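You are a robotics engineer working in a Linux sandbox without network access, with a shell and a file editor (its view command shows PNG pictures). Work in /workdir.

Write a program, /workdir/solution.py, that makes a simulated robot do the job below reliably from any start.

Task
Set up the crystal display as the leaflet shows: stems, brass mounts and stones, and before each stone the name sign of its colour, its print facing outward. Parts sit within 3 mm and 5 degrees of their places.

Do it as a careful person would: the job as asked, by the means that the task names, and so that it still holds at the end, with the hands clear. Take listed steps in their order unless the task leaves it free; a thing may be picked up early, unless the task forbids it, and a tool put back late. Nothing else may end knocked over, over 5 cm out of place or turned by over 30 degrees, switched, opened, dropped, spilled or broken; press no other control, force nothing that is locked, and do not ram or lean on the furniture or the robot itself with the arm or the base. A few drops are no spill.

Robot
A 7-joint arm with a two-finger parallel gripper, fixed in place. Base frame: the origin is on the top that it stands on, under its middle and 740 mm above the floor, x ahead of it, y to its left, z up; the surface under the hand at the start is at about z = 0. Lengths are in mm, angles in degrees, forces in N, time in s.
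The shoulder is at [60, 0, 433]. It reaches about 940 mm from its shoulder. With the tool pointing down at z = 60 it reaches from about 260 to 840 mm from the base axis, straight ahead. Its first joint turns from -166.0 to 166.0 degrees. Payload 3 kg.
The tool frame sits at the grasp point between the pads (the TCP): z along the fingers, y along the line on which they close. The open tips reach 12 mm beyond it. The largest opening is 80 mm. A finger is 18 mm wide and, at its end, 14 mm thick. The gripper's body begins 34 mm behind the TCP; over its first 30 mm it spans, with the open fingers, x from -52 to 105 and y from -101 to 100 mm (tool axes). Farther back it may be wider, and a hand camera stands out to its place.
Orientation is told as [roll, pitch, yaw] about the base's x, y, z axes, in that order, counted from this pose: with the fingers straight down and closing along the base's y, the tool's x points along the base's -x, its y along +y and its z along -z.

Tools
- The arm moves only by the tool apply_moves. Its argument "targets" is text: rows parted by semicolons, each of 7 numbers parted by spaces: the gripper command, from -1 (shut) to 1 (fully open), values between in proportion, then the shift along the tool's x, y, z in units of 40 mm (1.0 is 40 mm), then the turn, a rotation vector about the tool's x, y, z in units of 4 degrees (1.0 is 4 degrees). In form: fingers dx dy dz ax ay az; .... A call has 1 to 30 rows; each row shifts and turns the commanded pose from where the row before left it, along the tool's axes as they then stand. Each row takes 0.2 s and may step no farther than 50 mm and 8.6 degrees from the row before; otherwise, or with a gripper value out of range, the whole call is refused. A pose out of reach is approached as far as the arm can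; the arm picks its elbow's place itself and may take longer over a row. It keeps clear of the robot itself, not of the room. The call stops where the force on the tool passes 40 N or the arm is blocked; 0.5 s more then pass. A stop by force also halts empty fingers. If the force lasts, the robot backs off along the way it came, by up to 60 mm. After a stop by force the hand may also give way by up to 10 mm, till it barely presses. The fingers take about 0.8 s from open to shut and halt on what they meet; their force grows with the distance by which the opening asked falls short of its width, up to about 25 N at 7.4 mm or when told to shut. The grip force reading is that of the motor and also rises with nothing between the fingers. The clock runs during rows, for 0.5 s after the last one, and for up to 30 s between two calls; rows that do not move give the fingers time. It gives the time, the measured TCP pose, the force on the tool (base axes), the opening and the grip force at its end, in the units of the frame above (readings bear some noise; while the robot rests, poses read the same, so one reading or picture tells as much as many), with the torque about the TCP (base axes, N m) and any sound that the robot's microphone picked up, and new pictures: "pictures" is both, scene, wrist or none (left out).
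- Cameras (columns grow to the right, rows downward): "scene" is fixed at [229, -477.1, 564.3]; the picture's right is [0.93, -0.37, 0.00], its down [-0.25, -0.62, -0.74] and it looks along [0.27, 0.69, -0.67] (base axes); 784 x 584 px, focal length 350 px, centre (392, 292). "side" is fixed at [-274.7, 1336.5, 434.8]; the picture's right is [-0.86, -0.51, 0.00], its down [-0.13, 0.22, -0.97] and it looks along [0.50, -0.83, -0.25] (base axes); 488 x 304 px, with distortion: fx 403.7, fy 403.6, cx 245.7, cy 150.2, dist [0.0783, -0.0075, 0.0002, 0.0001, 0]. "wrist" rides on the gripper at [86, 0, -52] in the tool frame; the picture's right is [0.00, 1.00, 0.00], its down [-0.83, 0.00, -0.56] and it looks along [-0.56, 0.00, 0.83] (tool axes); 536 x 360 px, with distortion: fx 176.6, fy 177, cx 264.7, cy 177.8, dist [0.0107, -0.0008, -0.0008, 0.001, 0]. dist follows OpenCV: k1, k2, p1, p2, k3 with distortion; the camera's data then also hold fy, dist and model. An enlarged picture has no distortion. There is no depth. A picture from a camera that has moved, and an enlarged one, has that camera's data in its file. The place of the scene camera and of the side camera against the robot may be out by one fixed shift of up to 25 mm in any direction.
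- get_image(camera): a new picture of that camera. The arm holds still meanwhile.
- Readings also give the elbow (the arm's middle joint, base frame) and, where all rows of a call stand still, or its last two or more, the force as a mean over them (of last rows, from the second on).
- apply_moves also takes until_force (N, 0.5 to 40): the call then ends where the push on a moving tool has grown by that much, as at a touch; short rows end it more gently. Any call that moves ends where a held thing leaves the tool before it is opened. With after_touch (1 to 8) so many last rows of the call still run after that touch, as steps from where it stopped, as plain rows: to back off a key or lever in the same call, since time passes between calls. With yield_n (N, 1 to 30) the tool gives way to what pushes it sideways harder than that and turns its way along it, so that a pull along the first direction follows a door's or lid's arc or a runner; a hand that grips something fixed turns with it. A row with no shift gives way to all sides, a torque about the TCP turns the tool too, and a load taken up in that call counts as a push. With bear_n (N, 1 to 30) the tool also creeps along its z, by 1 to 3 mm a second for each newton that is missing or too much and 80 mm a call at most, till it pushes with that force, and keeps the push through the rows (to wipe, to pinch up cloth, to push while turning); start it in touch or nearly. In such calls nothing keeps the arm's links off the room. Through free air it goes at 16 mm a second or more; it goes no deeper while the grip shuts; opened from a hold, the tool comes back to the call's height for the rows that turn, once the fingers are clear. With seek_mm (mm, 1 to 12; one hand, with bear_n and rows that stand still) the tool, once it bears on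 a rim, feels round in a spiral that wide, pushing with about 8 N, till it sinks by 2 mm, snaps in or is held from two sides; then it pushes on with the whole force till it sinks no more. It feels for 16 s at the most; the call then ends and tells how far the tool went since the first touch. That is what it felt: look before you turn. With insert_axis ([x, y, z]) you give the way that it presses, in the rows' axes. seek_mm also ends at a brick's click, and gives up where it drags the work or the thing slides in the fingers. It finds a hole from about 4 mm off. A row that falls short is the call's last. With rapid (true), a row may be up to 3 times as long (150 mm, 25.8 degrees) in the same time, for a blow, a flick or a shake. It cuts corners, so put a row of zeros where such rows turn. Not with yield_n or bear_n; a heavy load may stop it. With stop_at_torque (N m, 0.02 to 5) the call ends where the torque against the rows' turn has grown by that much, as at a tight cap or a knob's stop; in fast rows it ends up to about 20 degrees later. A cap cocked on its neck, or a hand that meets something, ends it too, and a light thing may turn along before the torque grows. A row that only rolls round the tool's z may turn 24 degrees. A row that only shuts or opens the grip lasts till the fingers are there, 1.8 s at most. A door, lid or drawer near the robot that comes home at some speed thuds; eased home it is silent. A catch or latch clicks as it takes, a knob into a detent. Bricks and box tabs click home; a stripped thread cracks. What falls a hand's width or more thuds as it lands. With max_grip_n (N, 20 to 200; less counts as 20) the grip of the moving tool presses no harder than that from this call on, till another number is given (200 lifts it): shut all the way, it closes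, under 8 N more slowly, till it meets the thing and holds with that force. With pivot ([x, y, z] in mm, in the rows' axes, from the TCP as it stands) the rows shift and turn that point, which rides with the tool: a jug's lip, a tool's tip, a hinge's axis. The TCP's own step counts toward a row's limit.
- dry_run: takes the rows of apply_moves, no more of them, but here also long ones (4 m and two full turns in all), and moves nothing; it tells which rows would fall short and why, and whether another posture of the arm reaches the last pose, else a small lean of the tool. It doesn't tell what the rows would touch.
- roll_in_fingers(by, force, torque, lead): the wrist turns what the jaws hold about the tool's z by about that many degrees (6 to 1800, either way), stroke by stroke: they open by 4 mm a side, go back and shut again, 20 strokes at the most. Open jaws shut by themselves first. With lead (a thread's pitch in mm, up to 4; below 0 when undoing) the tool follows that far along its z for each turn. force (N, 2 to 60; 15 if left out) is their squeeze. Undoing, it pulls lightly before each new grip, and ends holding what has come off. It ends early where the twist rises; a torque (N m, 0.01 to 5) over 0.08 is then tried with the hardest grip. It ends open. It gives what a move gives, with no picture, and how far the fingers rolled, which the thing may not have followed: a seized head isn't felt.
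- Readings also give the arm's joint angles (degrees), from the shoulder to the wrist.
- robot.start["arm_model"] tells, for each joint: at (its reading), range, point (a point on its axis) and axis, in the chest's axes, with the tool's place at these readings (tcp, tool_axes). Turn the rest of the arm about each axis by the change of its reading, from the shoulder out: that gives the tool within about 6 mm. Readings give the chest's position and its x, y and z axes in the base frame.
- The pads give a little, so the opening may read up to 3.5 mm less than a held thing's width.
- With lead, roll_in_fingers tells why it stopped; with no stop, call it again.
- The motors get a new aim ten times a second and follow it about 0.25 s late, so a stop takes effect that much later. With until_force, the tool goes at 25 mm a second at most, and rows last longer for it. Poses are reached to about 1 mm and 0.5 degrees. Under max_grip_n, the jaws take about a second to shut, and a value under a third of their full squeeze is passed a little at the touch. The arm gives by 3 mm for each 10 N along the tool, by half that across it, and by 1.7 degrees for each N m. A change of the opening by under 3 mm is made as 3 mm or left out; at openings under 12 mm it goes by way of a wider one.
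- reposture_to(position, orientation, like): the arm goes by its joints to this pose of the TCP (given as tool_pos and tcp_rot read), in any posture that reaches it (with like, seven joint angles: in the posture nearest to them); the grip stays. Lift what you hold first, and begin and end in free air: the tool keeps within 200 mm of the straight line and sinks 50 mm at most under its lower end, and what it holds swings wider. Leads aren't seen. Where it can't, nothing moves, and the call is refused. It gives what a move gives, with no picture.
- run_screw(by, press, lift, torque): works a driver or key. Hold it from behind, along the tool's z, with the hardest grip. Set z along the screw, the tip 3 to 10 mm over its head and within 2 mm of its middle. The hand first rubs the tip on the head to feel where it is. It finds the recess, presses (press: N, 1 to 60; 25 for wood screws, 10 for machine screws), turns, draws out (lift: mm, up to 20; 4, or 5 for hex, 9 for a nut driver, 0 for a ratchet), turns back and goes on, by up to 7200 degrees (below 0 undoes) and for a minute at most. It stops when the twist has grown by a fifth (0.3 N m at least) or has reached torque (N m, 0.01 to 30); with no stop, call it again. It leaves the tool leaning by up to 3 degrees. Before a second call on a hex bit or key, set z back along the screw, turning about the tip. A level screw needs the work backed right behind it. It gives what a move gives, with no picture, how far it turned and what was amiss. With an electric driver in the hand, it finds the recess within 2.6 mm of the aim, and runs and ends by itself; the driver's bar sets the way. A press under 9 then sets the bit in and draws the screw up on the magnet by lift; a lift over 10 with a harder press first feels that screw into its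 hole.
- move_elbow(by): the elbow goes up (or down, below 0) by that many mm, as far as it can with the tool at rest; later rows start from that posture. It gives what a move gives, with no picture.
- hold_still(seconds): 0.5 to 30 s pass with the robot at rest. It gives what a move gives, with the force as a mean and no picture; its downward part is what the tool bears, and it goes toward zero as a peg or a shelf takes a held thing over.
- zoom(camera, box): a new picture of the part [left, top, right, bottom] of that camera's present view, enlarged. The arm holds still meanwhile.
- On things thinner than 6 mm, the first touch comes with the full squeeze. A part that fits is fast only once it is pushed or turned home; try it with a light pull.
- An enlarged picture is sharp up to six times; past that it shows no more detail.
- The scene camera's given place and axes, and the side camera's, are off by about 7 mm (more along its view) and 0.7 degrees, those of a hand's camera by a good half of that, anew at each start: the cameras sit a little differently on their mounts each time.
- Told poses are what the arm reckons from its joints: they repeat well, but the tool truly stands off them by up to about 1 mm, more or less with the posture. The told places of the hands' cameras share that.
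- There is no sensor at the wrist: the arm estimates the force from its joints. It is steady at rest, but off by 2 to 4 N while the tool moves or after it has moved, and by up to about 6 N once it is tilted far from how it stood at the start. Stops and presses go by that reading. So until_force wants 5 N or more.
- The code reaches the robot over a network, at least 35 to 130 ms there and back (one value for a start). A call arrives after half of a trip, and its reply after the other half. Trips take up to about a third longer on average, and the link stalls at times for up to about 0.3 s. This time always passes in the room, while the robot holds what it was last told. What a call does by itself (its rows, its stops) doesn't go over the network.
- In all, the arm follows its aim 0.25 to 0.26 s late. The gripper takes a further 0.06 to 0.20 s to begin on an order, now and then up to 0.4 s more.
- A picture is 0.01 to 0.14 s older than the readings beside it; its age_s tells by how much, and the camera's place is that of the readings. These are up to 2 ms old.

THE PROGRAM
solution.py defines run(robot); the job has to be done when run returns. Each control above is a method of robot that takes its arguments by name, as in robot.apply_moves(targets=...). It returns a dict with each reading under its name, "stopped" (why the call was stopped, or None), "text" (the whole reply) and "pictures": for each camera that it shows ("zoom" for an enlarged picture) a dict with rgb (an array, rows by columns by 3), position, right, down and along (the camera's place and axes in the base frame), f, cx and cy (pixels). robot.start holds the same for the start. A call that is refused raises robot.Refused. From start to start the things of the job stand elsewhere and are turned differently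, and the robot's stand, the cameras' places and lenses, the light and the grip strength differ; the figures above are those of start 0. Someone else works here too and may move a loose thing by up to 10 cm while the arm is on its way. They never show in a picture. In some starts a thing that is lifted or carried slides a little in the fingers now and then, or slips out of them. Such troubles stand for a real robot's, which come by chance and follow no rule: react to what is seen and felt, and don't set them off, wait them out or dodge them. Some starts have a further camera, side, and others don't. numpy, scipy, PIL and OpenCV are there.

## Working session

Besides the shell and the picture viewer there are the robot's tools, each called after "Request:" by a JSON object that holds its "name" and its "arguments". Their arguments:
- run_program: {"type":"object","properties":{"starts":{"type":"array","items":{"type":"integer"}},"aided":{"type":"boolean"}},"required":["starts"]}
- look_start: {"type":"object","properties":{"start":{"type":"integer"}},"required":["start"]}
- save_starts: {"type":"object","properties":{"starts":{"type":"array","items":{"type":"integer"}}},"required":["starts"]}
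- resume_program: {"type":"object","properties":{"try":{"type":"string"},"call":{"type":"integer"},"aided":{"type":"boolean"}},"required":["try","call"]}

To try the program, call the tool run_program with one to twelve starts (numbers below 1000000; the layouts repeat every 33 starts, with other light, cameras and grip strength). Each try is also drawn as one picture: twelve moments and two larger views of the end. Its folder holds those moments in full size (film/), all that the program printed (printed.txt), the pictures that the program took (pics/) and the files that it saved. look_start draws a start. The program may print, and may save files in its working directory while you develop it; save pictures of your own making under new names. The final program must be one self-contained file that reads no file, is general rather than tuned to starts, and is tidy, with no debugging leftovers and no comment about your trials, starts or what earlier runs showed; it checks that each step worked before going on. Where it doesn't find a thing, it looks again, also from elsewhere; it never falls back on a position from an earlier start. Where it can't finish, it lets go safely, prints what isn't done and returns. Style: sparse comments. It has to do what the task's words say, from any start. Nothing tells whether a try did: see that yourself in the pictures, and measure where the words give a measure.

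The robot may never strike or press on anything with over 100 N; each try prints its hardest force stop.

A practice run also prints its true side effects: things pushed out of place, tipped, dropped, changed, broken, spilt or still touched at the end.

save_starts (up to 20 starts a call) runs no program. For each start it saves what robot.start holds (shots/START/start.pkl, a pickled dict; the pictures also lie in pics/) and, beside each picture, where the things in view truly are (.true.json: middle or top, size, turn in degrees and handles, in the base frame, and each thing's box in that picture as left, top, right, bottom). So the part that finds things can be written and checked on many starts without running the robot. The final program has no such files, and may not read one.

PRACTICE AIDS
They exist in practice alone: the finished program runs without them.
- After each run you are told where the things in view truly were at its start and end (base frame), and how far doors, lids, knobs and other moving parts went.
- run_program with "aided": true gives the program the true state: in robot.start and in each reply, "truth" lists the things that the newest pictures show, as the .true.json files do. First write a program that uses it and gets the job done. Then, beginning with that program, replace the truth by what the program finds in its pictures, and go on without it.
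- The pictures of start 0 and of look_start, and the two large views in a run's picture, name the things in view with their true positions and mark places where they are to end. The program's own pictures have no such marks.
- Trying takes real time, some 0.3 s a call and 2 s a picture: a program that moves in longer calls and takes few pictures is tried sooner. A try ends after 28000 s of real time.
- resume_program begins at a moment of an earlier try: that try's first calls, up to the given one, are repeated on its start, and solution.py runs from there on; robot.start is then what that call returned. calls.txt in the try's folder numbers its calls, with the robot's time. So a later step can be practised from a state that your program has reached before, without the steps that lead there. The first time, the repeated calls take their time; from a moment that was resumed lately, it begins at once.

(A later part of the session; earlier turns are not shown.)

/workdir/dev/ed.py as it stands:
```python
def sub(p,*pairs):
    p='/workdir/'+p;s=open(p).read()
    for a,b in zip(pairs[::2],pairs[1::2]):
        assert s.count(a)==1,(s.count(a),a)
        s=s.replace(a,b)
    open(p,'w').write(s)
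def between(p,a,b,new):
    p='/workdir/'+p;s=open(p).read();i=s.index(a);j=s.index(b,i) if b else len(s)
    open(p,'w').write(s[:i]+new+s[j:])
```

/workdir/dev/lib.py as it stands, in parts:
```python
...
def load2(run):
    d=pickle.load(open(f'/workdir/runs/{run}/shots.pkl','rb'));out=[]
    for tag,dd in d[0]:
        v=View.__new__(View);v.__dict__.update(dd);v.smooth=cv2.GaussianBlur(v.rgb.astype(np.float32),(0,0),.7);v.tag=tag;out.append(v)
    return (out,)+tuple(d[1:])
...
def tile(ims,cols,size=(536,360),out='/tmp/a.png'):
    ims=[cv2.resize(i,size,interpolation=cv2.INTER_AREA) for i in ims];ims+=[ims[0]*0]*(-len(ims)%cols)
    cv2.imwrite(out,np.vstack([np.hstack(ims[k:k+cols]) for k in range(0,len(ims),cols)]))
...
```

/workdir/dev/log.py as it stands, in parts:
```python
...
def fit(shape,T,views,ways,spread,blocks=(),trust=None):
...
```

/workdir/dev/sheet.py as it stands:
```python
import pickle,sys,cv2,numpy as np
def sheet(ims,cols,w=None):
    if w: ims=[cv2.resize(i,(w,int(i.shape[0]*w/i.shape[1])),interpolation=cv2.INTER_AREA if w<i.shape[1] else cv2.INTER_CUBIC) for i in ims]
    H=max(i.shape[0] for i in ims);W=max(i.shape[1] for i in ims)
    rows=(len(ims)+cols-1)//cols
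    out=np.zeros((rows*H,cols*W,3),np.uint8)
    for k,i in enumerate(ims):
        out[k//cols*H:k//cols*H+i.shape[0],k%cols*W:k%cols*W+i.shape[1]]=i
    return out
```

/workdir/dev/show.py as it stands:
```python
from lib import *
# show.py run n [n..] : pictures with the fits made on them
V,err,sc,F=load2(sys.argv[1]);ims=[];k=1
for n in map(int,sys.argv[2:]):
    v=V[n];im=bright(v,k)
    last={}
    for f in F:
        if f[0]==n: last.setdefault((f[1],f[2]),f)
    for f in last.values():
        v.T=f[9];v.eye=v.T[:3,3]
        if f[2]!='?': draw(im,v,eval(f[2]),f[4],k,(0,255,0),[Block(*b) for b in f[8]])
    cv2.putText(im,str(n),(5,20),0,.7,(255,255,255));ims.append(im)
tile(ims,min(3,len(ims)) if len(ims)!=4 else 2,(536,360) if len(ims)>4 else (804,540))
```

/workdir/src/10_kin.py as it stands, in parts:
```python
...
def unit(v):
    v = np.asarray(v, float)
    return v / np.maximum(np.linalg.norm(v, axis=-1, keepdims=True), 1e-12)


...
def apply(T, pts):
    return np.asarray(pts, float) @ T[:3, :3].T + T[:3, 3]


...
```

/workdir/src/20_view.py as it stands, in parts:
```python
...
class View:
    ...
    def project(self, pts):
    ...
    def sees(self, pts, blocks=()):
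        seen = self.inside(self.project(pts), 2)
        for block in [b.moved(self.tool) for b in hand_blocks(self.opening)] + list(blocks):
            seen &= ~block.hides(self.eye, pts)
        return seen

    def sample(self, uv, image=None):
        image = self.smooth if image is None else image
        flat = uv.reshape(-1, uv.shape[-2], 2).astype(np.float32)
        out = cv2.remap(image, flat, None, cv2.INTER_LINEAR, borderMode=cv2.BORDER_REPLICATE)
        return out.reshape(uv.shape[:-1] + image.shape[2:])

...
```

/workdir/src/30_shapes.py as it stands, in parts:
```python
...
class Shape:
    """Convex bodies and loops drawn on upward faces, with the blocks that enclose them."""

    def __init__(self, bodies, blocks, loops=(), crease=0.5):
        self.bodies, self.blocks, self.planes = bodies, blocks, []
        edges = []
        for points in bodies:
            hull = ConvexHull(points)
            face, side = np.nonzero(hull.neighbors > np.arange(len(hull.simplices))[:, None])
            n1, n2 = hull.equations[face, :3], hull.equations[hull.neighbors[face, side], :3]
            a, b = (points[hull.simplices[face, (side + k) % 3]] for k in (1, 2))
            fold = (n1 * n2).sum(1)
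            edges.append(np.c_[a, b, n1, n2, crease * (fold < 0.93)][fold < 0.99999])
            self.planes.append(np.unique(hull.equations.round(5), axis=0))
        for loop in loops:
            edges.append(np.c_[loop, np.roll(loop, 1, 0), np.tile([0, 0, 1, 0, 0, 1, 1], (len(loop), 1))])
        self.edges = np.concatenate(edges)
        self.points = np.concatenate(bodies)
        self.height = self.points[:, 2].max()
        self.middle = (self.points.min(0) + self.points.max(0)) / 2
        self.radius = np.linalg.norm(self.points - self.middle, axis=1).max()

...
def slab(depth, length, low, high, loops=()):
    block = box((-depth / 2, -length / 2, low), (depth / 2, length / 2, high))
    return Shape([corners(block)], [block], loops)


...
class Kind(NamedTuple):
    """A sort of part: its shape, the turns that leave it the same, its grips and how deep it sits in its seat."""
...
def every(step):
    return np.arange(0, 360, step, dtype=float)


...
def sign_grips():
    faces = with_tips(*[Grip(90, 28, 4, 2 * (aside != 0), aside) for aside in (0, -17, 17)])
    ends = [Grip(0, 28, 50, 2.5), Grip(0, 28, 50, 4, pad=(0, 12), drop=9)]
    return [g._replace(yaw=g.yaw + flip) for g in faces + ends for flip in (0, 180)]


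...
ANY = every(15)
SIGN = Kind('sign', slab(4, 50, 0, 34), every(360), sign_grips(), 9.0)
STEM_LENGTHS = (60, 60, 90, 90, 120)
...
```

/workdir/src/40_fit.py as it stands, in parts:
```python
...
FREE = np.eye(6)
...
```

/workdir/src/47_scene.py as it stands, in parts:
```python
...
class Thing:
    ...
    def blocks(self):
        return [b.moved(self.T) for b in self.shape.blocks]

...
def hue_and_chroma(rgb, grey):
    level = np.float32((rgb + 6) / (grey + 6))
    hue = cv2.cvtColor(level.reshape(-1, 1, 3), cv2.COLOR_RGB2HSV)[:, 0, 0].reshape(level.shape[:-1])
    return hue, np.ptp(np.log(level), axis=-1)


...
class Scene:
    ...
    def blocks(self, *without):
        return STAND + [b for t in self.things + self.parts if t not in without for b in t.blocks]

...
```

```bash
cd /workdir; grep -E -v '^\s*$' runs/019_start0/printed.txt | awk '/^TAKE green sign/{f=1} f' | head -42 | cut -c1-150; grep -h '^TAKE.*sign' runs/019_start*/printed.txt | grep ', 50,' | cut -c1-120
```

```text
TAKE green sign [237. -58.  11.] cost 7.3 (0, 28, 50, 2.5, 0.0, (0, 0), 0.0) tilt 29 t=100
   slide [0. 0. 0.]  miss [ 0.2 -0.2 -0.2] F [ 0.4 -0.3  2. ] w 63.8  
   blob#21 yellow 0.13 mount [136.1  98.9  -0. ] 0 tilt 0
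   blob#21 yellow 0.07 yellow stone [135.   40.7   0. ] 17 tilt 0
   fit#22 check_seat SIGN_RACK score 0.73 seen 0.33 d [ 0.21  0.01 -1.1 ] [ 0.    0.   -0.09]
   fit#22 locate SIGN.shape score 0.69 seen 0.64 d [-3.4   1.91 -0.  ] [0. 0. 0.]
   slide [ -3.29   2.41 -50.32] {'until_force': 10} miss [-0.51 -0.11  0.12] F [ 0.2 -0.8  2.1] w 63.8  
   fit#23 check_seat SIGN_RACK score 0.82 seen 0.29 d [-0.1  -0.66  0.17] [ 0.    0.   -0.02]
   fit#23 locate SIGN.shape score 0.73 seen 0.64 d [ 3.07 -2.27  0.  ] [ 0.    0.   -0.11]
   slide [ -9.56  -1.58 -22.63] {'until_force': 10} miss [ 1.06 -0.02  0.13] F [-0.9  0.   1.8] w 63.8  
   slide [-0.74  0.01 -0.07]  miss [-0.36  0.59  0.17] F [-0.7 -0.6  3. ] w 63.8  
   slide [0. 0. 0.]  miss [-0.1 -0.3 -0.2] F [ 0.2 -0.3  2.4] w 50.2  
      truth green name sign [237. -58.  43.] yaw -95.0 tilt 0
   slide [ 0.  0. 15.] {'until_force': 25} miss [0.  0.4 0. ] F [-0.1  0.   0.7] w 50.2  
      truth green name sign [237. -59. 114.] yaw -95.0 tilt 0
   slide [ 0.  -0.4 70. ] {'until_force': 25} miss [0.1 0.1 0.9] F [-1.6 -1.9  0.8] w 50.2  
PUT green sign [246.7 169.9  23. ] on block t=138
      truth green name sign [248. -63. 153.] yaw -95.0 tilt 0
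      truth green name sign [231.  45. 117.] yaw -93.0 tilt 9
      truth green name sign [256. 177. 152.] yaw -90.0 tilt 0
      truth green name sign [246. 169. 111.] yaw -90.0 tilt 0
   fit#24 check_hold SIGN.shape score 0.82 seen 0.82 d [-0.77 -0.13  0.02] [ 0.09 -0.84 -0.37]
   fit#24 check_hold SIGN.shape score 0.80 seen 0.83 d [-1.7   0.    0.55] [ 0.   -0.41  0.  ]
   fit#24 check_hold SIGN.shape score 0.87 seen 0.82 d [-0.05 -0.13  0.03] [ 0.16 -0.01 -0.35]
   fit#24 check_seat BASE score 0.94 seen 0.34 d [-0.02  0.58 -0.24] [ 0.    0.   -0.01]
      truth green name sign [246. 171.  72.] yaw -90.0 tilt 1
   slide [ -0.5    1.02 -39.38] {'until_force': 8} miss [0.   0.78 0.48] F [-1.2  0.6  1.7] w 50.2  
   fit#25 check_hold SIGN.shape score 0.66 seen 0.90 d [-0.81 -0.73 -0.07] [ 0.31 -1.16 -0.31]
   fit#25 check_hold SIGN.shape score 0.79 seen 0.83 d [-0.93  0.   -2.75] [ -0.   -11.13  -0.  ]
   fit#25 check_hold SIGN.shape score 0.86 seen 0.83 d [-0.07  0.08  0.07] [ 0.16 -0.11 -0.54]
SLID green sign [-17.94   0.15  19.51]
   fit#26 check_hold SIGN.shape score 0.84 seen 0.82 d [-0.18 -0.06 -0.1 ] [0.03 0.25 0.12]
   fit#26 check_hold SIGN.shape score 0.85 seen 0.83 d [-1.2   0.    3.13] [-0.   10.82 -0.  ]
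   fit#26 check_hold SIGN.shape score 0.85 seen 0.83 d [ 0.02 -0.01 -0.  ] [ 0.05 -0.02  0.06]
   fit#26 check_seat BASE score 0.95 seen 0.35 d [ 0.24 -0.17  0.3 ] [ 0.    0.   -0.03]
   slide [ -0.08   0.32 -39.2 ] {'until_force': 8} miss [-0.12  0.38  0.5 ] F [-1.2 -0.4  3.4] w 50.2  
   fit#27 check_hold SIGN.shape score 0.82 seen 0.82 d [-0.1   0.04  0.17] [-0.1   0.16  0.06]
   fit#27 check_hold SIGN.shape score 0.72 seen 0.85 d [-4.41  0.    5.68] [ 0.   13.75 -0.  ]
   fit#27 check_hold SIGN.shape score 0.73 seen 0.84 d [-0.07  0.06  0.05] [ 0.07  0.02 -0.05]
   fit#27 check_seat BASE score 0.82 seen 0.23 d [-0.17 -0.39 -0.37] [ 0.    0.   -0.01]
      truth green name sign [244. 169.  49.] yaw -90.0 tilt 11
   slide [  0.21  -0.83 -20.72] {'until_force': 8} miss [ 0.19 -0.67 -0.98] F [ 1.6 -0.5  1.6] w 50.2  
TAKE green sign [237. -58.  11.] cost 7.3 (0, 28, 50, 2.5, 0.0, (0, 0), 0.0) tilt 29 t=100
TAKE green sign [245. 170.  23.] cost 6.3 (0, 28, 50, 2.5, 0.0, (0, 0), 0.0) tilt 28 t=774
TAKE yellow sign [277. -62.  10.] cost 7.1 (0, 28, 50, 2.5, 0.0, (0, 0), 0.0) tilt 30 t=853
TAKE blue sign [357. -69.  10.] cost 7.2 (0, 28, 50, 4, 0.0, (0, 12), 9) tilt 30 t=892
TAKE green sign [ 257. -146.   11.] cost 6.8 (0, 28, 50, 2.5, 0.0, (0, 0), 0.0) tilt 29 t=88
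TAKE purple sign [ 338. -152.   10.] cost 4.9 (0, 28, 50, 2.5, 0.0, (0, 0), 0.0) tilt 20 t=142
TAKE yellow sign [ 298. -149.   10.] cost 6.5 (0, 28, 50, 2.5, 0.0, (0, 0), 0.0) tilt 30 t=764
TAKE pink sign [ 418. -158.   10.] cost 7.6 (0, 28, 50, 4, 0.0, (0, 12), 9) tilt 30 t=796
TAKE blue sign [ 377. -155.   10.] cost 8.4 (0, 28, 50, 4, 0.0, (0, 12), 9) tilt 35 t=828
TAKE green sign [215.  39.  11.] cost 8.9 (0, 28, 50, 2.5, 0.0, (0, 0), 0.0) tilt 29 t=98
TAKE yellow sign [253.  24.  10.] cost 6.8 (0, 28, 50, 2.5, 0.0, (0, 0), 0.0) tilt 30 t=158
TAKE purple sign [ 208. -461.   10.] cost 11.2 (0, 28, 50, 4, 0.0, (0, 12), 9) tilt 30 t=179
TAKE green sign [178. -49.  11.] cost 10.6 (0, 28, 50, 4, 0.0, (0, 12), 9) tilt 40 t=99
TAKE green sign [176. -49.  10.] cost 13.2 (0, 28, 50, 2.5, 0.0, (0, 0), 0.0) tilt 40 t=130
TAKE green sign [179. -50.  10.] cost 18.1 (0, 28, 50, 4, 0.0, (0, 12), 9) tilt 40 t=138
TAKE green sign [176. -55.  10.] cost 20.5 (0, 28, 50, 2.5, 0.0, (0, 0), 0.0) tilt 40 t=146
TAKE green sign [178. -56.  10.] cost 25.6 (0, 28, 50, 4, 0.0, (0, 12), 9) tilt 35 t=154
TAKE green sign [171. -57.  10.] cost 29.1 (0, 28, 50, 4, 0.0, (0, 12), 9) tilt 40 t=161
TAKE purple sign [259. -53.  10.] cost 6.9 (0, 28, 50, 2.5, 0.0, (0, 0), 0.0) tilt 25 t=227
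TAKE yellow sign [221. -52.  10.] cost 8.3 (0, 28, 50, 2.5, 0.0, (0, 0), 0.0) tilt 35 t=951
TAKE blue sign [299. -55.  10.] cost 9.7 (0, 28, 50, 4, 0.0, (0, 12), 9) tilt 25 t=1024
TAKE purple sign [ 319. -514.   10.] cost 6.2 (0, 28, 50, 2.5, 0.0, (0, 0), 0.0) tilt 30 t=181
TAKE green sign [ 165. -217.   11.] cost 7.4 (0, 28, 50, 2.5, 0.0, (0, 0), 0.0) tilt 35 t=145
TAKE purple sign [ 245. -216.   10.] cost 5.6 (0, 28, 50, 2.5, 0.0, (0, 0), 0.0) tilt 20 t=330
TAKE yellow sign [ 205. -217.   10.] cost 6.8 (0, 28, 50, 2.5, 0.0, (0, 0), 0.0) tilt 30 t=364
TAKE pink sign [ 325. -215.   10.] cost 7.6 (0, 28, 50, 4, 0.0, (0, 12), 9) tilt 30 t=398
TAKE blue sign [ 285. -216.   10.] cost 10.1 (0, 28, 50, 4, 0.0, (0, 12), 9) tilt 25 t=452
TAKE purple sign [ 263. -406.   10.] cost 8.3 (0, 28, 50, 2.5, 0.0, (0, 0), 0.0) tilt 30 t=146
TAKE pink sign [ 343. -412.   10.] cost 8.8 (0, 28, 50, 4, 0.0, (0, 12), 9) tilt 40 t=1636
```

```bash
cd /workdir/dev; python show.py 019_start0 22 23 24 25 26 27; cd ..; grep -E -v '^\s*$' runs/019_start0/printed.txt | awk '/^TAKE green sign/{f=1} f' | sed -n 43,62p | cut -c1-130
```

```text
   slide [-0.14  0.47  0.49]  miss [0.24 0.43 0.51] F [-1.  -0.7  3.6] w 50.2  
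   slide [-0.21 -0.16 -0.01]  miss [-0.39  0.56 -0.09] F [-0.1  0.   2.3] w 50.2  
   slide [ 0.21 -0.44  0.04]  miss [ 0.19 -0.96  0.06] F [ 0.1 -0.3  2.3] w 50.2  
   slide [-0.07  0.54 -0.01]  miss [ 0.37  0.66 -0.49] F [ 0.4 -1.3  1.7] w 50.2  
   slide [-0.28 -0.3   0.24]  miss [-0.02 -0.7   0.76] F [ 0.4 -1.6  1.7] w 50.2  
   slide [ 0.    0.   -6.02] {'until_force': 6} miss [-0.4   0.3   4.22] F [-0.1 -0.2  3.3] w 50.2 stopped in row 5: the force on 
   slide [0.  0.  2.5]  miss [ 0.1 -0.1 -0.1] F [-0.4 -0.3  2. ] w 50.2  
   slide [-0.29  0.62 -1.12] {'until_force': 8} miss [0.19 0.58 0.32] F [-0.1 -0.8  0.7] w 50.2  
   slide [-0.13 -0.4  -0.16]  miss [0.13 0.4  0.16] F [ 0.  -0.9  0.5] w 50.2  
   slide [-0.13 -0.4  -0.16]  miss [-0.67 -0.7  -0.04] F [-0.5 -0.2  1.9] w 50.2  
   slide [ 0.43  0.37 -0.06]  miss [-0.43 -0.37 -0.24] F [0.4 0.8 2.8] w 50.2  
   slide [0.43 0.37 0.09]  miss [ 0.87  0.23 -0.19] F [-0.4 -0.1  2.5] w 50.2  
   slide [-0.48 -0.05  0.14]  miss [ 0.38  0.05 -0.14] F [-0.9 -0.2  2.2] w 50.2  
   slide [ 0.    0.   -5.22] {'until_force': 6} miss [-0.3   0.1   4.22] F [1.  0.5 3.8] w 50.2 stopped in row 4: the force on the
   slide [0.  0.  2.5]  miss [-0.2  0.2 -0.2] F [-0.4 -1.   1.3] w 50.2  
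   slide [-0.34 -0.63 -1.02] {'until_force': 8} miss [-0.06 -0.27 -0.38] F [-0.5 -0.8  1.9] w 50.2  
   slide [ 0.    0.   -5.12] {'until_force': 6} miss [ 0.   -0.3   4.02] F [-0.1  0.8  5. ] w 50.2 stopped in row 5: the force on 
   slide [0.  0.  2.5]  miss [-0.2  0.3 -0.1] F [-1.3  0.9  3.2] w 50.2  
   slide [ 2.01  0.26 -0.92] {'until_force': 8} miss [ 0.29 -0.06  0.72] F [-0.9 -0.3  2.2] w 50.2  
   slide [ 0.    0.   -6.22] {'until_force': 6} miss [ 0.4  -0.3   3.82] F [-1.5  0.7  1.9] w 50.2 stopped in row 6: the force on 
```

View /tmp/a.png

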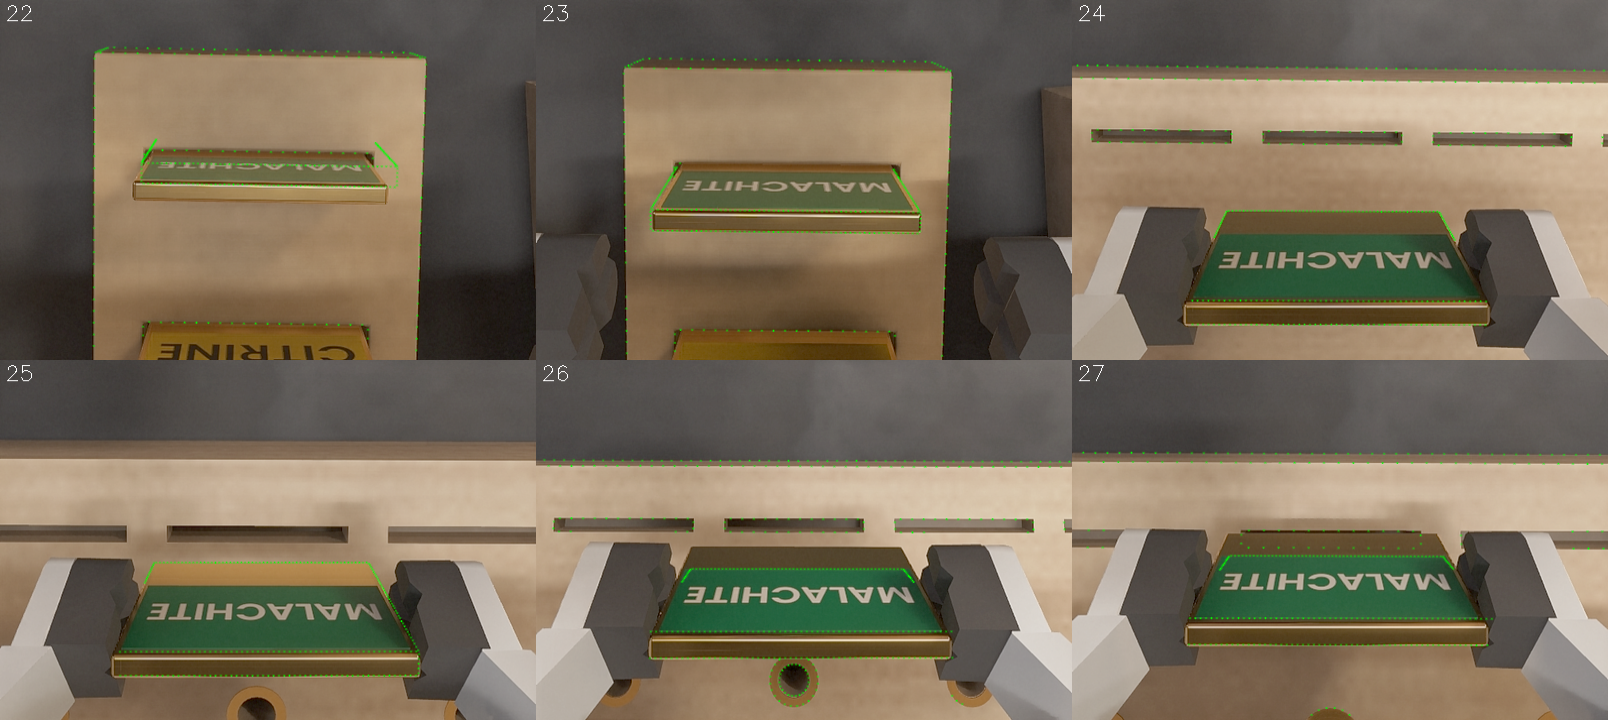

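```bash
cd /workdir/dev; python - <<'E'
from ed import *
sub('src/30_shapes.py','''"""Convex bodies and loops drawn on upward faces, with the blocks that enclose them."""''','''"""Convex bodies and loops drawn on their faces (anticlockwise from outside), with enclosing blocks."""''',
"""            edges.append(np.c_[loop, np.roll(loop, 1, 0), np.tile([0, 0, 1, 0, 0, 1, 1], (len(loop), 1))])
""","""            normal = unit(np.cross(loop[1] - loop[0], loop[2] - loop[1]))
            edges.append(np.c_[loop, np.roll(loop, 1, 0), np.tile(np.r_[normal, normal, 1], (len(loop), 1))])
""")
E
cat > t25.py <<'E'
from pfit import *
data=[]
for run in ('019_start0','019_start14','018_start2','019_start7'):
    V,err,sc,F=load2(run);seen=set()
    for f in F:
        v=V[f[0]]
        if f[2]=='SIGN.shape' and f[1] in('measure','locate'):
            v.T=f[9];v.eye=v.T[:3,3];T=f[3]
            c=unit(apply(T,SIGN.shape.middle)-v.eye)@T[:3,0]
            if c>.45 and (f[0],round(T[1,3])) not in seen: seen.add((f[0],round(T[1,3])));data.append((v,T,np.linalg.norm(T[:3,3]-v.eye)/v.focal[0]))
data.sort(key=lambda d:d[2]);ims=[]
for v,T,g in data[:24:2]:
    T=fit(SIGN.shape,T,[v],FREE[:3],(1,1,1)).T
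    y,z=np.meshgrid(np.arange(28,-28,-.14),np.arange(37,6,-.14));im=v.sample(v.project(apply(T,np.stack([np.full(y.shape,-2),y,z],-1))),v.rgb)[...,::-1].copy()
    for zz in (10,12,34): r=int((37-zz)/.14);im[r,:40]=255
    for yy in (-25,25): c=int((28-yy)/.14);im[:15,c]=255
    ims.append(im)
tile(ims,4,(400,222))
E
python t25.py
```

```text
Traceback (most recent call last):
  File "/workdir/dev/t25.py", line 18, in <module>
    tile(ims,4,(400,222))
    ~~~~^^^^^^^^^^^^^^^^^
  File "/workdir/dev/lib.py", line 24, in tile
    ims=[cv2.resize(i,size,interpolation=cv2.INTER_AREA) for i in ims];ims+=[ims[0]*0]*(-len(ims)%cols)
                                                                             ~~~^^^
IndexError: list index out of range
```

View /tmp/a.png

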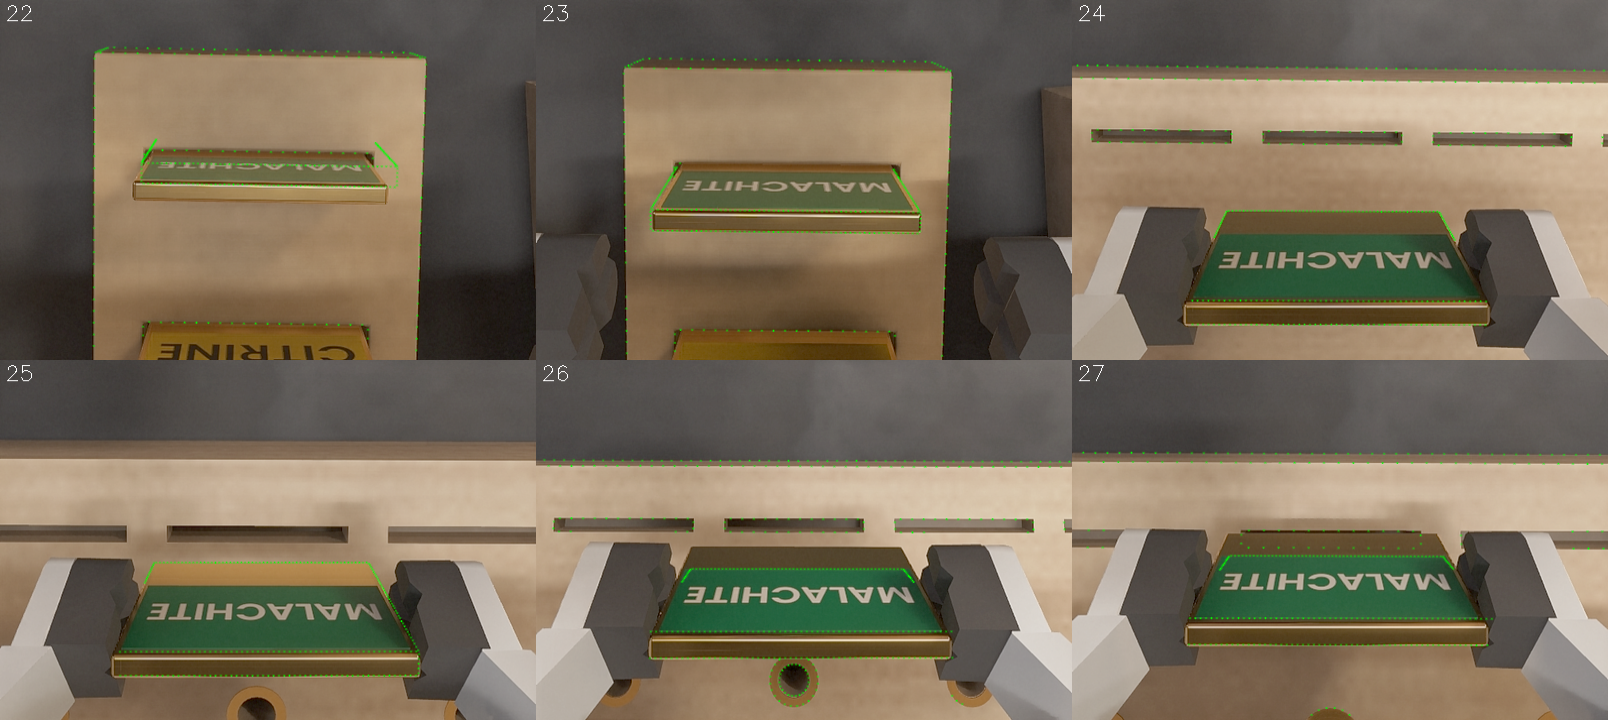

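```bash
cd /workdir/dev; python - <<'E'
from lib import *
V,err,sc,F=load2('018_start2')
print([(f[0],f[1],round(unit(apply(f[3],SIGN.shape.middle)-f[9][:3,3])@f[3][:3,0],2)) for f in F if f[2]=='SIGN.shape'][-12:])
E
```

```text
[(51, 'check_hold', np.float64(-0.03)), (51, 'check_hold', np.float64(-0.03)), (51, 'check_hold', np.float64(-0.03)), (52, 'check_hold', np.float64(-0.03)), (52, 'check_hold', np.float64(-0.03)), (52, 'check_hold', np.float64(-0.03)), (53, 'measure', np.float64(-0.03)), (144, 'measure', np.float64(0.3)), (144, 'measure', np.float64(0.31)), (145, 'measure', np.float64(0.4)), (146, 'measure', np.float64(0.2)), (146, 'measure', np.float64(0.21))]
```

```bash
cd /workdir/dev; cat > t25.py <<'E'
from pfit import *
data=[]
for run in ('019_start0','019_start1','019_start8','019_start13'):
    V,err,sc,F=load2(run);seen=set();last=None
    for f in F:
        v=V[f[0]]
        if f[2]=='SIGN.shape' and f[1]=='locate': last=1
        if f[2]=='SIGN.shape' and f[1]=='check_hold' and last:
            last=0;v.T=f[9];v.eye=v.T[:3,3];T=f[4]
            c=unit(apply(T,SIGN.shape.middle)-v.eye)@T[:3,0]
            if abs(c)>.2: data.append((v,T,c))
ims=[]
for v,T,g in data[:12]:
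    y,z=np.meshgrid(np.arange(28,-28,-.14),np.arange(37,-3,-.14));im=v.sample(v.project(apply(T,np.stack([np.full(y.shape,-2*np.sign(g)),y,z],-1))),v.rgb)[...,::-1].copy()
    for zz in (0,10,34): r=int((37-zz)/.14);im[r,:40]=255
    for yy in (-25,25): c=int((28-yy)/.14);im[:15,c]=255
    ims.append(im)
print([round(d[2],2) for d in data])
tile(ims,4,(400,286))
E
python t25.py
```

```text
[np.float64(0.48), np.float64(0.47), np.float64(0.38), np.float64(0.4), np.float64(0.54), np.float64(0.41), np.float64(0.34), np.float64(0.25), np.float64(0.38), np.float64(0.57), np.float64(0.44), np.float64(0.35), np.float64(0.42), np.float64(0.4), np.float64(0.4)]
```

View /tmp/a.png

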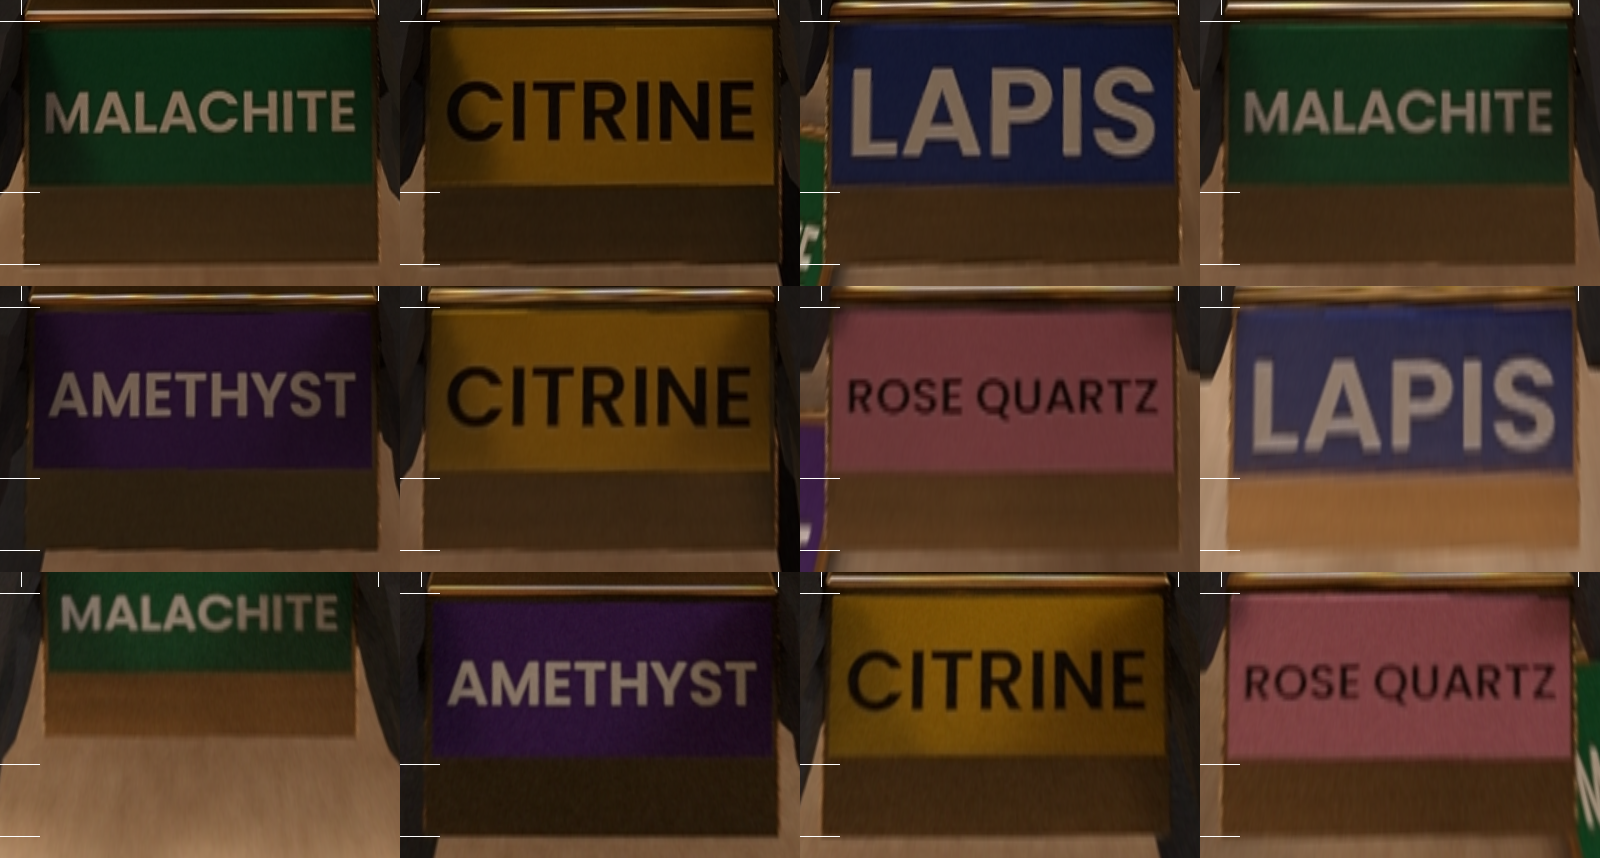

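```bash
cd /workdir; (cd dev; python - <<'E'
from ed import *
sub('src/30_shapes.py',"SIGN = Kind('sign', slab(4, 50, 0, 34), every(360), sign_grips(), 9.0)","PRINT = np.array([[-2.0, 24, 11], [-2, -24, 11], [-2, -24, 33], [-2, 24, 33]])\nSIGN = Kind('sign', slab(4, 50, 0, 34, [PRINT]), every(360), sign_grips(), 9.0)")
E
); for s in 1 5 7 8 10 16; do echo "=== $s"; grep -E -v '^\s*$|fit#|blob#' runs/019_start$s/printed.txt | awk '/^TAKE/{t=$0;n=0} {b[n++]=$0} /stayed behind|^Trouble: the (mount|90 mm stem|green sign) is not/{print t; for(i=(n>5?n-5:1);i<n;i++)print b[i]; f=3; next} f>0&&/truth/{print "  after:" $0;f--} /^TAKE/{f=0}' | cut -c1-125 | sed 's/{.until_force.: \([0-9]*\)}/uf\1/; s/  */ /g' | head -42; done
```

```text
=== 1
TAKE 90 mm stem [389. 288. 12.] cost 2.5 (0, 68, 10, 0, 0.0, (0, 0), 0.0) tilt 30 t=909
PUT 90 mm stem [298.6 8.1 14. ] on block t=933
 truth medium brass stem [377. 127. 140.] yaw -128.0 tilt 1
 truth medium brass stem [351. -27. 5.] yaw -173.0 tilt 90
 hop False [10. 2. -7. -3. 0. 1. -2.] the held thing left the tool; the commanded pose is now the measured one
Trouble: the 90 mm stem is not where it was
TAKE mount [427. 205. 0.] cost 2.4 (0, 23, 39, 0.0, 0.0, (0, 0), 0.0) tilt 19 t=1088
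 slide [ 0.6 0.1 80.1] uf25 miss [-0.3 -0.6 0.5] F [-1. -0.6 -0.2] w 38.2 
PUT mount [299.4 -54.2 62. ] on 60 mm stem t=1106
 truth brass mount [373. 50. 16.] yaw 116.0 tilt 69
 hop False [ 10. 10. 11. -16. -2. 5. 8.] the held thing left the tool; the commanded pose is now the measured one
Trouble: the mount is not where it was
TAKE blue stone [ 198. -378. 0.] cost 3.5 (45, 42, 20.9, 0.0, 0.0, (0, 0), 0.0) tilt 29 t=1303
 truth blue lapis stone [ 198. -378. 46.] yaw 132.0 tilt 0
 slide [ 0. 0. 11.] uf25 miss [-0.1 0.1 0. ] F [ 0.3 0.4 -0.3] w 20.7 
 truth blue lapis stone [ 139. -338. 10.] yaw 55.0 tilt 91
 slide [ 0.1 -0.1 80. ] uf25 miss [ 0.5 -0.8 -1.4] F [0.9 0.5 0.6] w 0.0 stopped in row 9: the held thing le
Trouble: the blue stone stayed behind
TAKE green stone [ 144. -254. 0.] cost 3.0 (0, 27, 40, 1.0, 0.0, (0, 6), 0.0) tilt 19 t=1338
 truth green malachite stone [ 145. -253. 40.] yaw 168.0 tilt 0
 slide [ 0. 0. 11.] uf25 miss [-0.3 0.6 -0.1] F [ 0.5 0.7 -2.7] w 37.1 
 truth green malachite stone [ 148. -269. 31.] yaw 168.0 tilt 7
 slide [ 0.3 -0.6 80.1] uf25 miss [ -0.3 0.5 -57.4] F [0.6 0.2 1. ] w 0.0 stopped in row 3: the held thing
Trouble: the green stone stayed behind
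=== 5
TAKE mount [ 167. -123. 0.] cost 8.0 (0, 23, 39, 1.0, 0.0, (0, 6), 0.0) tilt 45 t=115
 truth brass mount [ 168. -124. 23.] yaw 110.0 tilt 0
 slide [ 0. 0. 11.] uf25 miss [ 0.6 -0.4 -0.6] F [ 0.2 1.7 -1.3] w 38.0 
 truth brass mount [ 206. -143. 16.] yaw 96.0 tilt 70
 slide [ 41.78 -73.11 85.45] uf25 miss [-27.38 46.71 -53.05] F [0.6 1.1 0. ] w 0.0 stopped in row 5: the h
Trouble: the mount stayed behind
TAKE mount [546. -1. -0.] cost 2.4 (0, 23, 39, 0.0, 0.0, (0, 0), 0.0) tilt 19 t=988
 slide [0. 0. 0.] miss [ 0.2 0.1 -0.2] F [0.7 0.1 0.1] w 52.9 
 truth brass mount [563. 65. 13.] yaw 2.0 tilt 0
 slide [ 0.26 -0.17 -59.81] uf10 miss [ 0.44 -0.43 0.21] F [ 0.9 -0.6 -0.3] w 52.9 
Trouble: the mount is not where it was
=== 7
TAKE mount [812. -1. 0.] cost 2.9 (0, 23, 39, 0.0, 0.0, (0, 0), 0.0) tilt 9 t=572
 truth brass mount [788. -2. 184.] yaw -72.0 tilt 0
 truth brass mount [721. -96. 19.] yaw -172.0 tilt 69
 SOUND {'heard': 'thud'}
 hop False [ 1. 3. -1. -5. 2. 2. 3.] the held thing left the tool; the commanded pose is now the measured one
Trouble: the mount is not where it was
TAKE yellow stone [176. -87. 0.] cost 6.4 (0, 24, 25.6, 1.0, 0.0, (0, 6), 0.0) tilt 45 t=739
 slide [-22.42 6.22 -23.76] uf10 miss [0.22 0.08 0.56] F [ 0.4 -2. 0.1] w 39.6 
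 slide [0. 0. 0.] miss [ 0.3 -0.1 -0.8] F [-0.3 -2.3 0.1] w 24.8 
 slide [ 0. 0. 11.] uf25 miss [-0.5 0. 0.4] F [-0.1 -0.8 -2.8] w 24.8 
 slide [33.69 -9.22 82.75] uf25 miss [ 0.11 0.52 -0.45] F [ 0.3 -2.2 -2.2] w 0.0 stopped in row 9: the held
Trouble: the yellow stone stayed behind
=== 8
TAKE green sign [ 165. -217. 11.] cost 7.4 (0, 28, 50, 2.5, 0.0, (0, 0), 0.0) tilt 35 t=145
 slide [ 0.69 0.08 39.61] miss [0.01 0.82 0.19] F [-1.8 0.2 -1.3] w 57.9 
NOTSITS green sign [0. 0. 0.] lean 0.0
NOTSITS green sign [0. 0. 0.] lean 0.0
NOTSITS green sign [0. 0. 0.] lean 0.0
Trouble: the green sign is not where it was
TAKE mount [161. 474. 0.] cost 2.2 (0, 23, 39, 0.0, 0.0, (0, 0), 0.0) tilt 19 t=757
 slide [0. 0. 0.] miss [ 0.2 0.2 -0.2] F [-1. 1. 0.6] w 38.4 
 truth brass mount [160. 474. 24.] yaw -127.0 tilt 0
 slide [ 0. 0. 11.] uf25 miss [-0.2 -0.7 0.3] F [-1. 1.8 -1.5] w 38.4 
 slide [ 0.2 0.7 79.7] uf25 miss [ 0.5 -0.1 -8.4] F [-1. 0.6 -1.8] w 0.0 stopped in row 8: the held thing
Trouble: the mount stayed behind
=== 10
TAKE 90 mm stem [283. 254. 12.] cost 1.1 (0, 68, 10, 0, 0.0, (0, 0), 0.0) tilt 9 t=406
NOTSITS 90 mm stem [0. 0. 0.] lean 0.0
NOTSITS 90 mm stem [0. 0. 0.] lean 0.0
 hop True [-11. -0. 12. 0. 0. 0. 0.] None
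NOTSITS 90 mm stem [0. 0. 0.] lean 0.0
Trouble: the 90 mm stem is not where it was
TAKE green stone [ 466. -415. 0.] cost 2.8 (0, 27, 40, 1.0, 0.0, (0, 6), 0.0) tilt 9 t=903
 slide [0. 0. 0.] miss [0.1 0. 0. ] F [-0.2 -0.1 -1. ] w 38.6 
 truth green malachite stone [ 466. -415. 41.] yaw 142.0 tilt 0
 slide [ 0. 0. 11.] uf25 miss [0.1 0.2 0.4] F [ 1.3 1.7 -3.1] w 38.6 
 slide [-0.1 -0.2 79.6] uf25 miss [ 2. -2.1 -53.7] F [ 1.1 0.5 15.5] w 0.0 stopped in row 3: the held th
Trouble: the green stone stayed behind
=== 16
TAKE green sign [213. -64. 10.] cost 7.8 (90, 28, 4, 1, 0, (0, 6), 0.0) tilt 45 t=126
 slide [ 0.1 0.1 70.4] uf25 miss [-0.4 -0.1 -0.2] F [ 3.1 0.1 -3.1] w 4.2 
PUT green sign [365.1 87.8 23. ] on block t=143
 truth green name sign [250. -69. 22.] yaw -146.0 tilt 90
 hop False [-11. -5. 2. 11. -9. -5. 2.] the held thing left the tool; the commanded pose is now the measured one
Trouble: the green sign is not where it was
TAKE mount [530. 59. 0.] cost 0.9 (0, 23, 39, 0.0, 0.0, (0, 0), 0.0) tilt 0 t=630
 truth brass mount [530. 60. 24.] yaw -102.0 tilt 0
 slide [ 0. 0. 11.] uf25 miss [0.8 0.1 0.3] F [ 0.9 0.4 -2.7] w 38.0 
 truth brass mount [527. 72. 14.] yaw -102.0 tilt 3
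 slide [-0.8 -0.1 79.7] uf25 miss [ 0.1 0.4 -0.2] F [ 1.5 0. -1.9] w 10.3 stopped in row 8: the held thin
Trouble: the mount stayed behind
TAKE mount [530. 59. 0.] cost 0.9 (0, 23, 39, 0.0, 0.0, (0, 0), 0.0) tilt 0 t=645
 slide [0. 0. 0.] miss [0. 0. 0.] F [ 0.9 -0.5 -2.2] w 52.8 
Trouble: the mount is not where it was
TAKE mount [457. -37. 0.] cost 2.3 (0, 23, 39, 0.0, 0.0, (0, 0), 0.0) tilt 19 t=691
 slide [0. 0. 0.] miss [ 0.1 0.1 -0.1] F [ 1.3 0.3 -2.3] w 52.8 
 truth brass mount [516. -35. 13.] yaw 4.0 tilt 0
 slide [ -0.26 -0.06 -59.81] uf10 miss [-0.24 0.26 0.21] F [ 1.4 0.8 -1.3] w 52.8 
Trouble: the mount is not where it was
```

```bash
cd /workdir
grep -E -v '^\s*$' runs/019_start14/printed.txt | grep -E 'blob#(60|121|126) ' | cut -c1-100; grep -E 'blob#(147|148) ' runs/019_start9/printed.txt | cut -c1-100; grep STOCK runs/019_start14/printed.txt | cut -c95-; grep -E -v '^\s*$' runs/019_start4/printed.txt | awk '/^TAKE green sign/{f=1} f' | head -14 | cut -c1-150; cd dev; python show.py 019_start14 60 121 126; cp /tmp/a.png /tmp/b.png; python show.py 019_start9 147 148 148;  cp /tmp/a.png /tmp/c.png; python show.py 019_start4 21 22 23; python -c "
import cv2,numpy as np
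cv2.imwrite('/tmp/a.png',np.vstack([cv2.resize(cv2.imread('/tmp/%s.png'%k),(1500,336)) for k in 'bca']))"
```

```text
   blob#60 yellow 0.46 mount [ -73.3 -195.6   -0. ] 0 tilt 0
   blob#60 yellow 0.48 mount [-103.  -151.5   -0. ] 0 tilt 0
   blob#121 yellow 0.69 yellow stone [  98.6 -254.9    0. ] 22 tilt 0
   blob#147 yellow 0.14 mount [  69.2 -261.    -0. ] 0 tilt 0
   blob#147 yellow 0.47 mount [  29.6 -556.1   -0. ] 0 tilt 0
   blob#147 blue 0.06 blue stone [153.2  30.8   0. ] 16 tilt 0
7  -7.27   0.  ] -44.96191606512722 [('purple stone', [114.0, -459.0]), ('yellow stone', [93.0, -296.0]), ('blue stone', [385.0, -488.0]), ('green stone', [310.0, -296.0]), ('pink stone', [344.0, -371.0]), ('mount', [464.0, -110.0]), ('mount', [558.0, 5.0]), ('mount', [862.0, 132.0]), ('mount', [618.0, 167.0]), ('mount', [423.0, 283.0])] t=106
TAKE green sign [178. -49.  11.] cost 10.6 (0, 28, 50, 4, 0.0, (0, 12), 9) tilt 40 t=99
   slide [0. 0. 0.]  miss [ 0.1  0.2 -0.1] F [ 1.2  1.1 -1.6] w 64.0  
   fit#27 check_seat SIGN_RACK score 0.77 seen 0.28 d [ 1.1   0.71 -1.3 ] [0.   0.   0.06]
   fit#27 locate SIGN.shape score 0.73 seen 0.63 d [-0.68 -0.53 -0.  ] [ 0.    0.   -0.04]
   slide [ -0.2    0.14 -50.97] {'until_force': 10} miss [-0.7   0.16  0.27] F [ 1.9 -0.4 -1.1] w 64.0  
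   fit#28 check_seat SIGN_RACK score 0.89 seen 0.29 d [ 0.23 -0.37  0.3 ] [ 0.    0.   -0.01]
   fit#28 locate SIGN.shape score 0.73 seen 0.64 d [-2.85  0.42  0.  ] [0.   0.   0.05]
   slide [-10.82   0.37 -10.6 ] {'until_force': 10} miss [8.82 0.13 7.7 ] F [ 2.9  0.1 -1.4] w 64.0  
   slide [ 2.28 -0.77  3.93]  miss [-0.18 -0.33  0.57] F [ 1.5  0.8 -1.6] w 64.0  
Trouble: the hand met something at the green sign
TAKE green sign [176. -49.  10.] cost 13.2 (0, 28, 50, 2.5, 0.0, (0, 0), 0.0) tilt 40 t=130
   slide [0. 0. 0.]  miss [-0.1  0.   0. ] F [ 1.4  0.8 -1.6] w 64.0  
   fit#30 check_seat SIGN_RACK score 0.90 seen 0.23 d [-0.13  0.24  0.1 ] [ 0.  0. -0.]
   fit#30 locate SIGN.shape score 0.78 seen 1.00 d [ 4.09 -0.43  0.  ] [ 0.    0.   -0.01]
```

View /tmp/a.png

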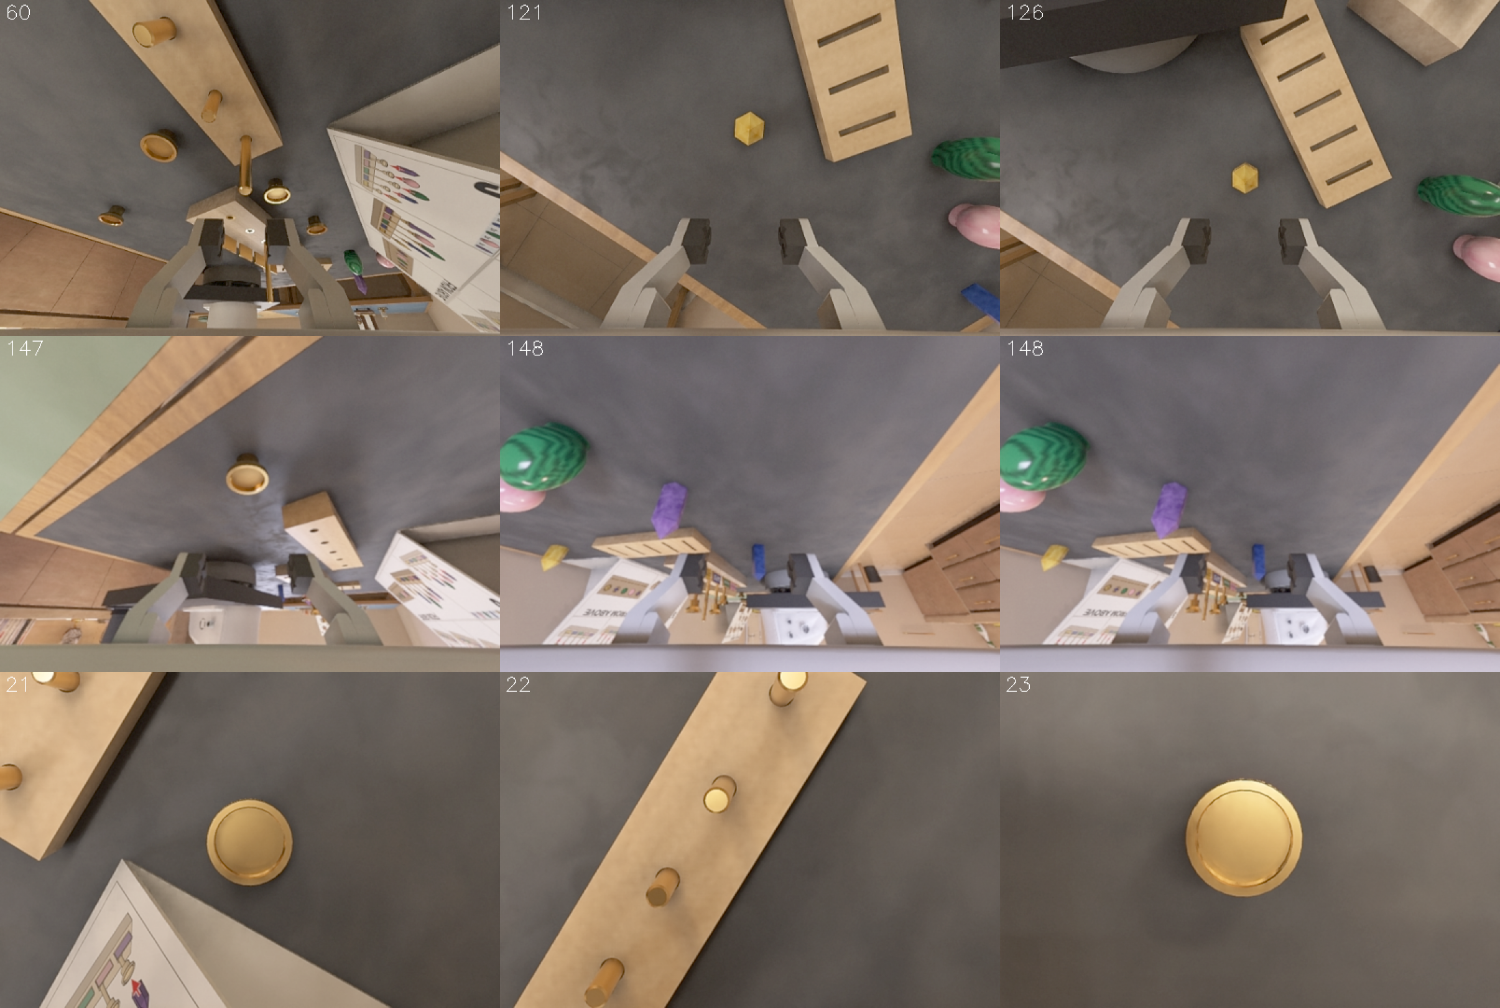

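```bash
cd /workdir/dev; cat > t26.py <<'E'
from lib import *
ims=[]
for run,n in (('019_start4',22),('019_start14',60),('019_start0',22),('018_start3',145),('019_start16',None),('019_start4',-6)):
    V,err,sc,F=load2(run)
    if n is None:
        n=next(k for k,v in enumerate(V) if k>30 and v.dist.any() and np.linalg.norm(v.eye-[250,-69,22])<420 and v.sees(np.array([[250,-69,22.]]))[0])
    if n==-6: n=next(k for k,v in list(enumerate(V))[::-1] if v.dist.any() and np.linalg.norm(v.eye-[312,-56,22])<380 and v.sees(np.array([[312,-56,22.]]))[0])
    v=V[n];hue,ch=hue_and_chroma(v.smooth,sc['mat'])
    ims+=[v.rgb[...,::-1],cv2.applyColorMap(np.uint8(np.clip(ch/1.6,0,1)*255),cv2.COLORMAP_JET)]
tile(ims,4,(402,270))
E
python t26.py
```

```text
(no output)
```

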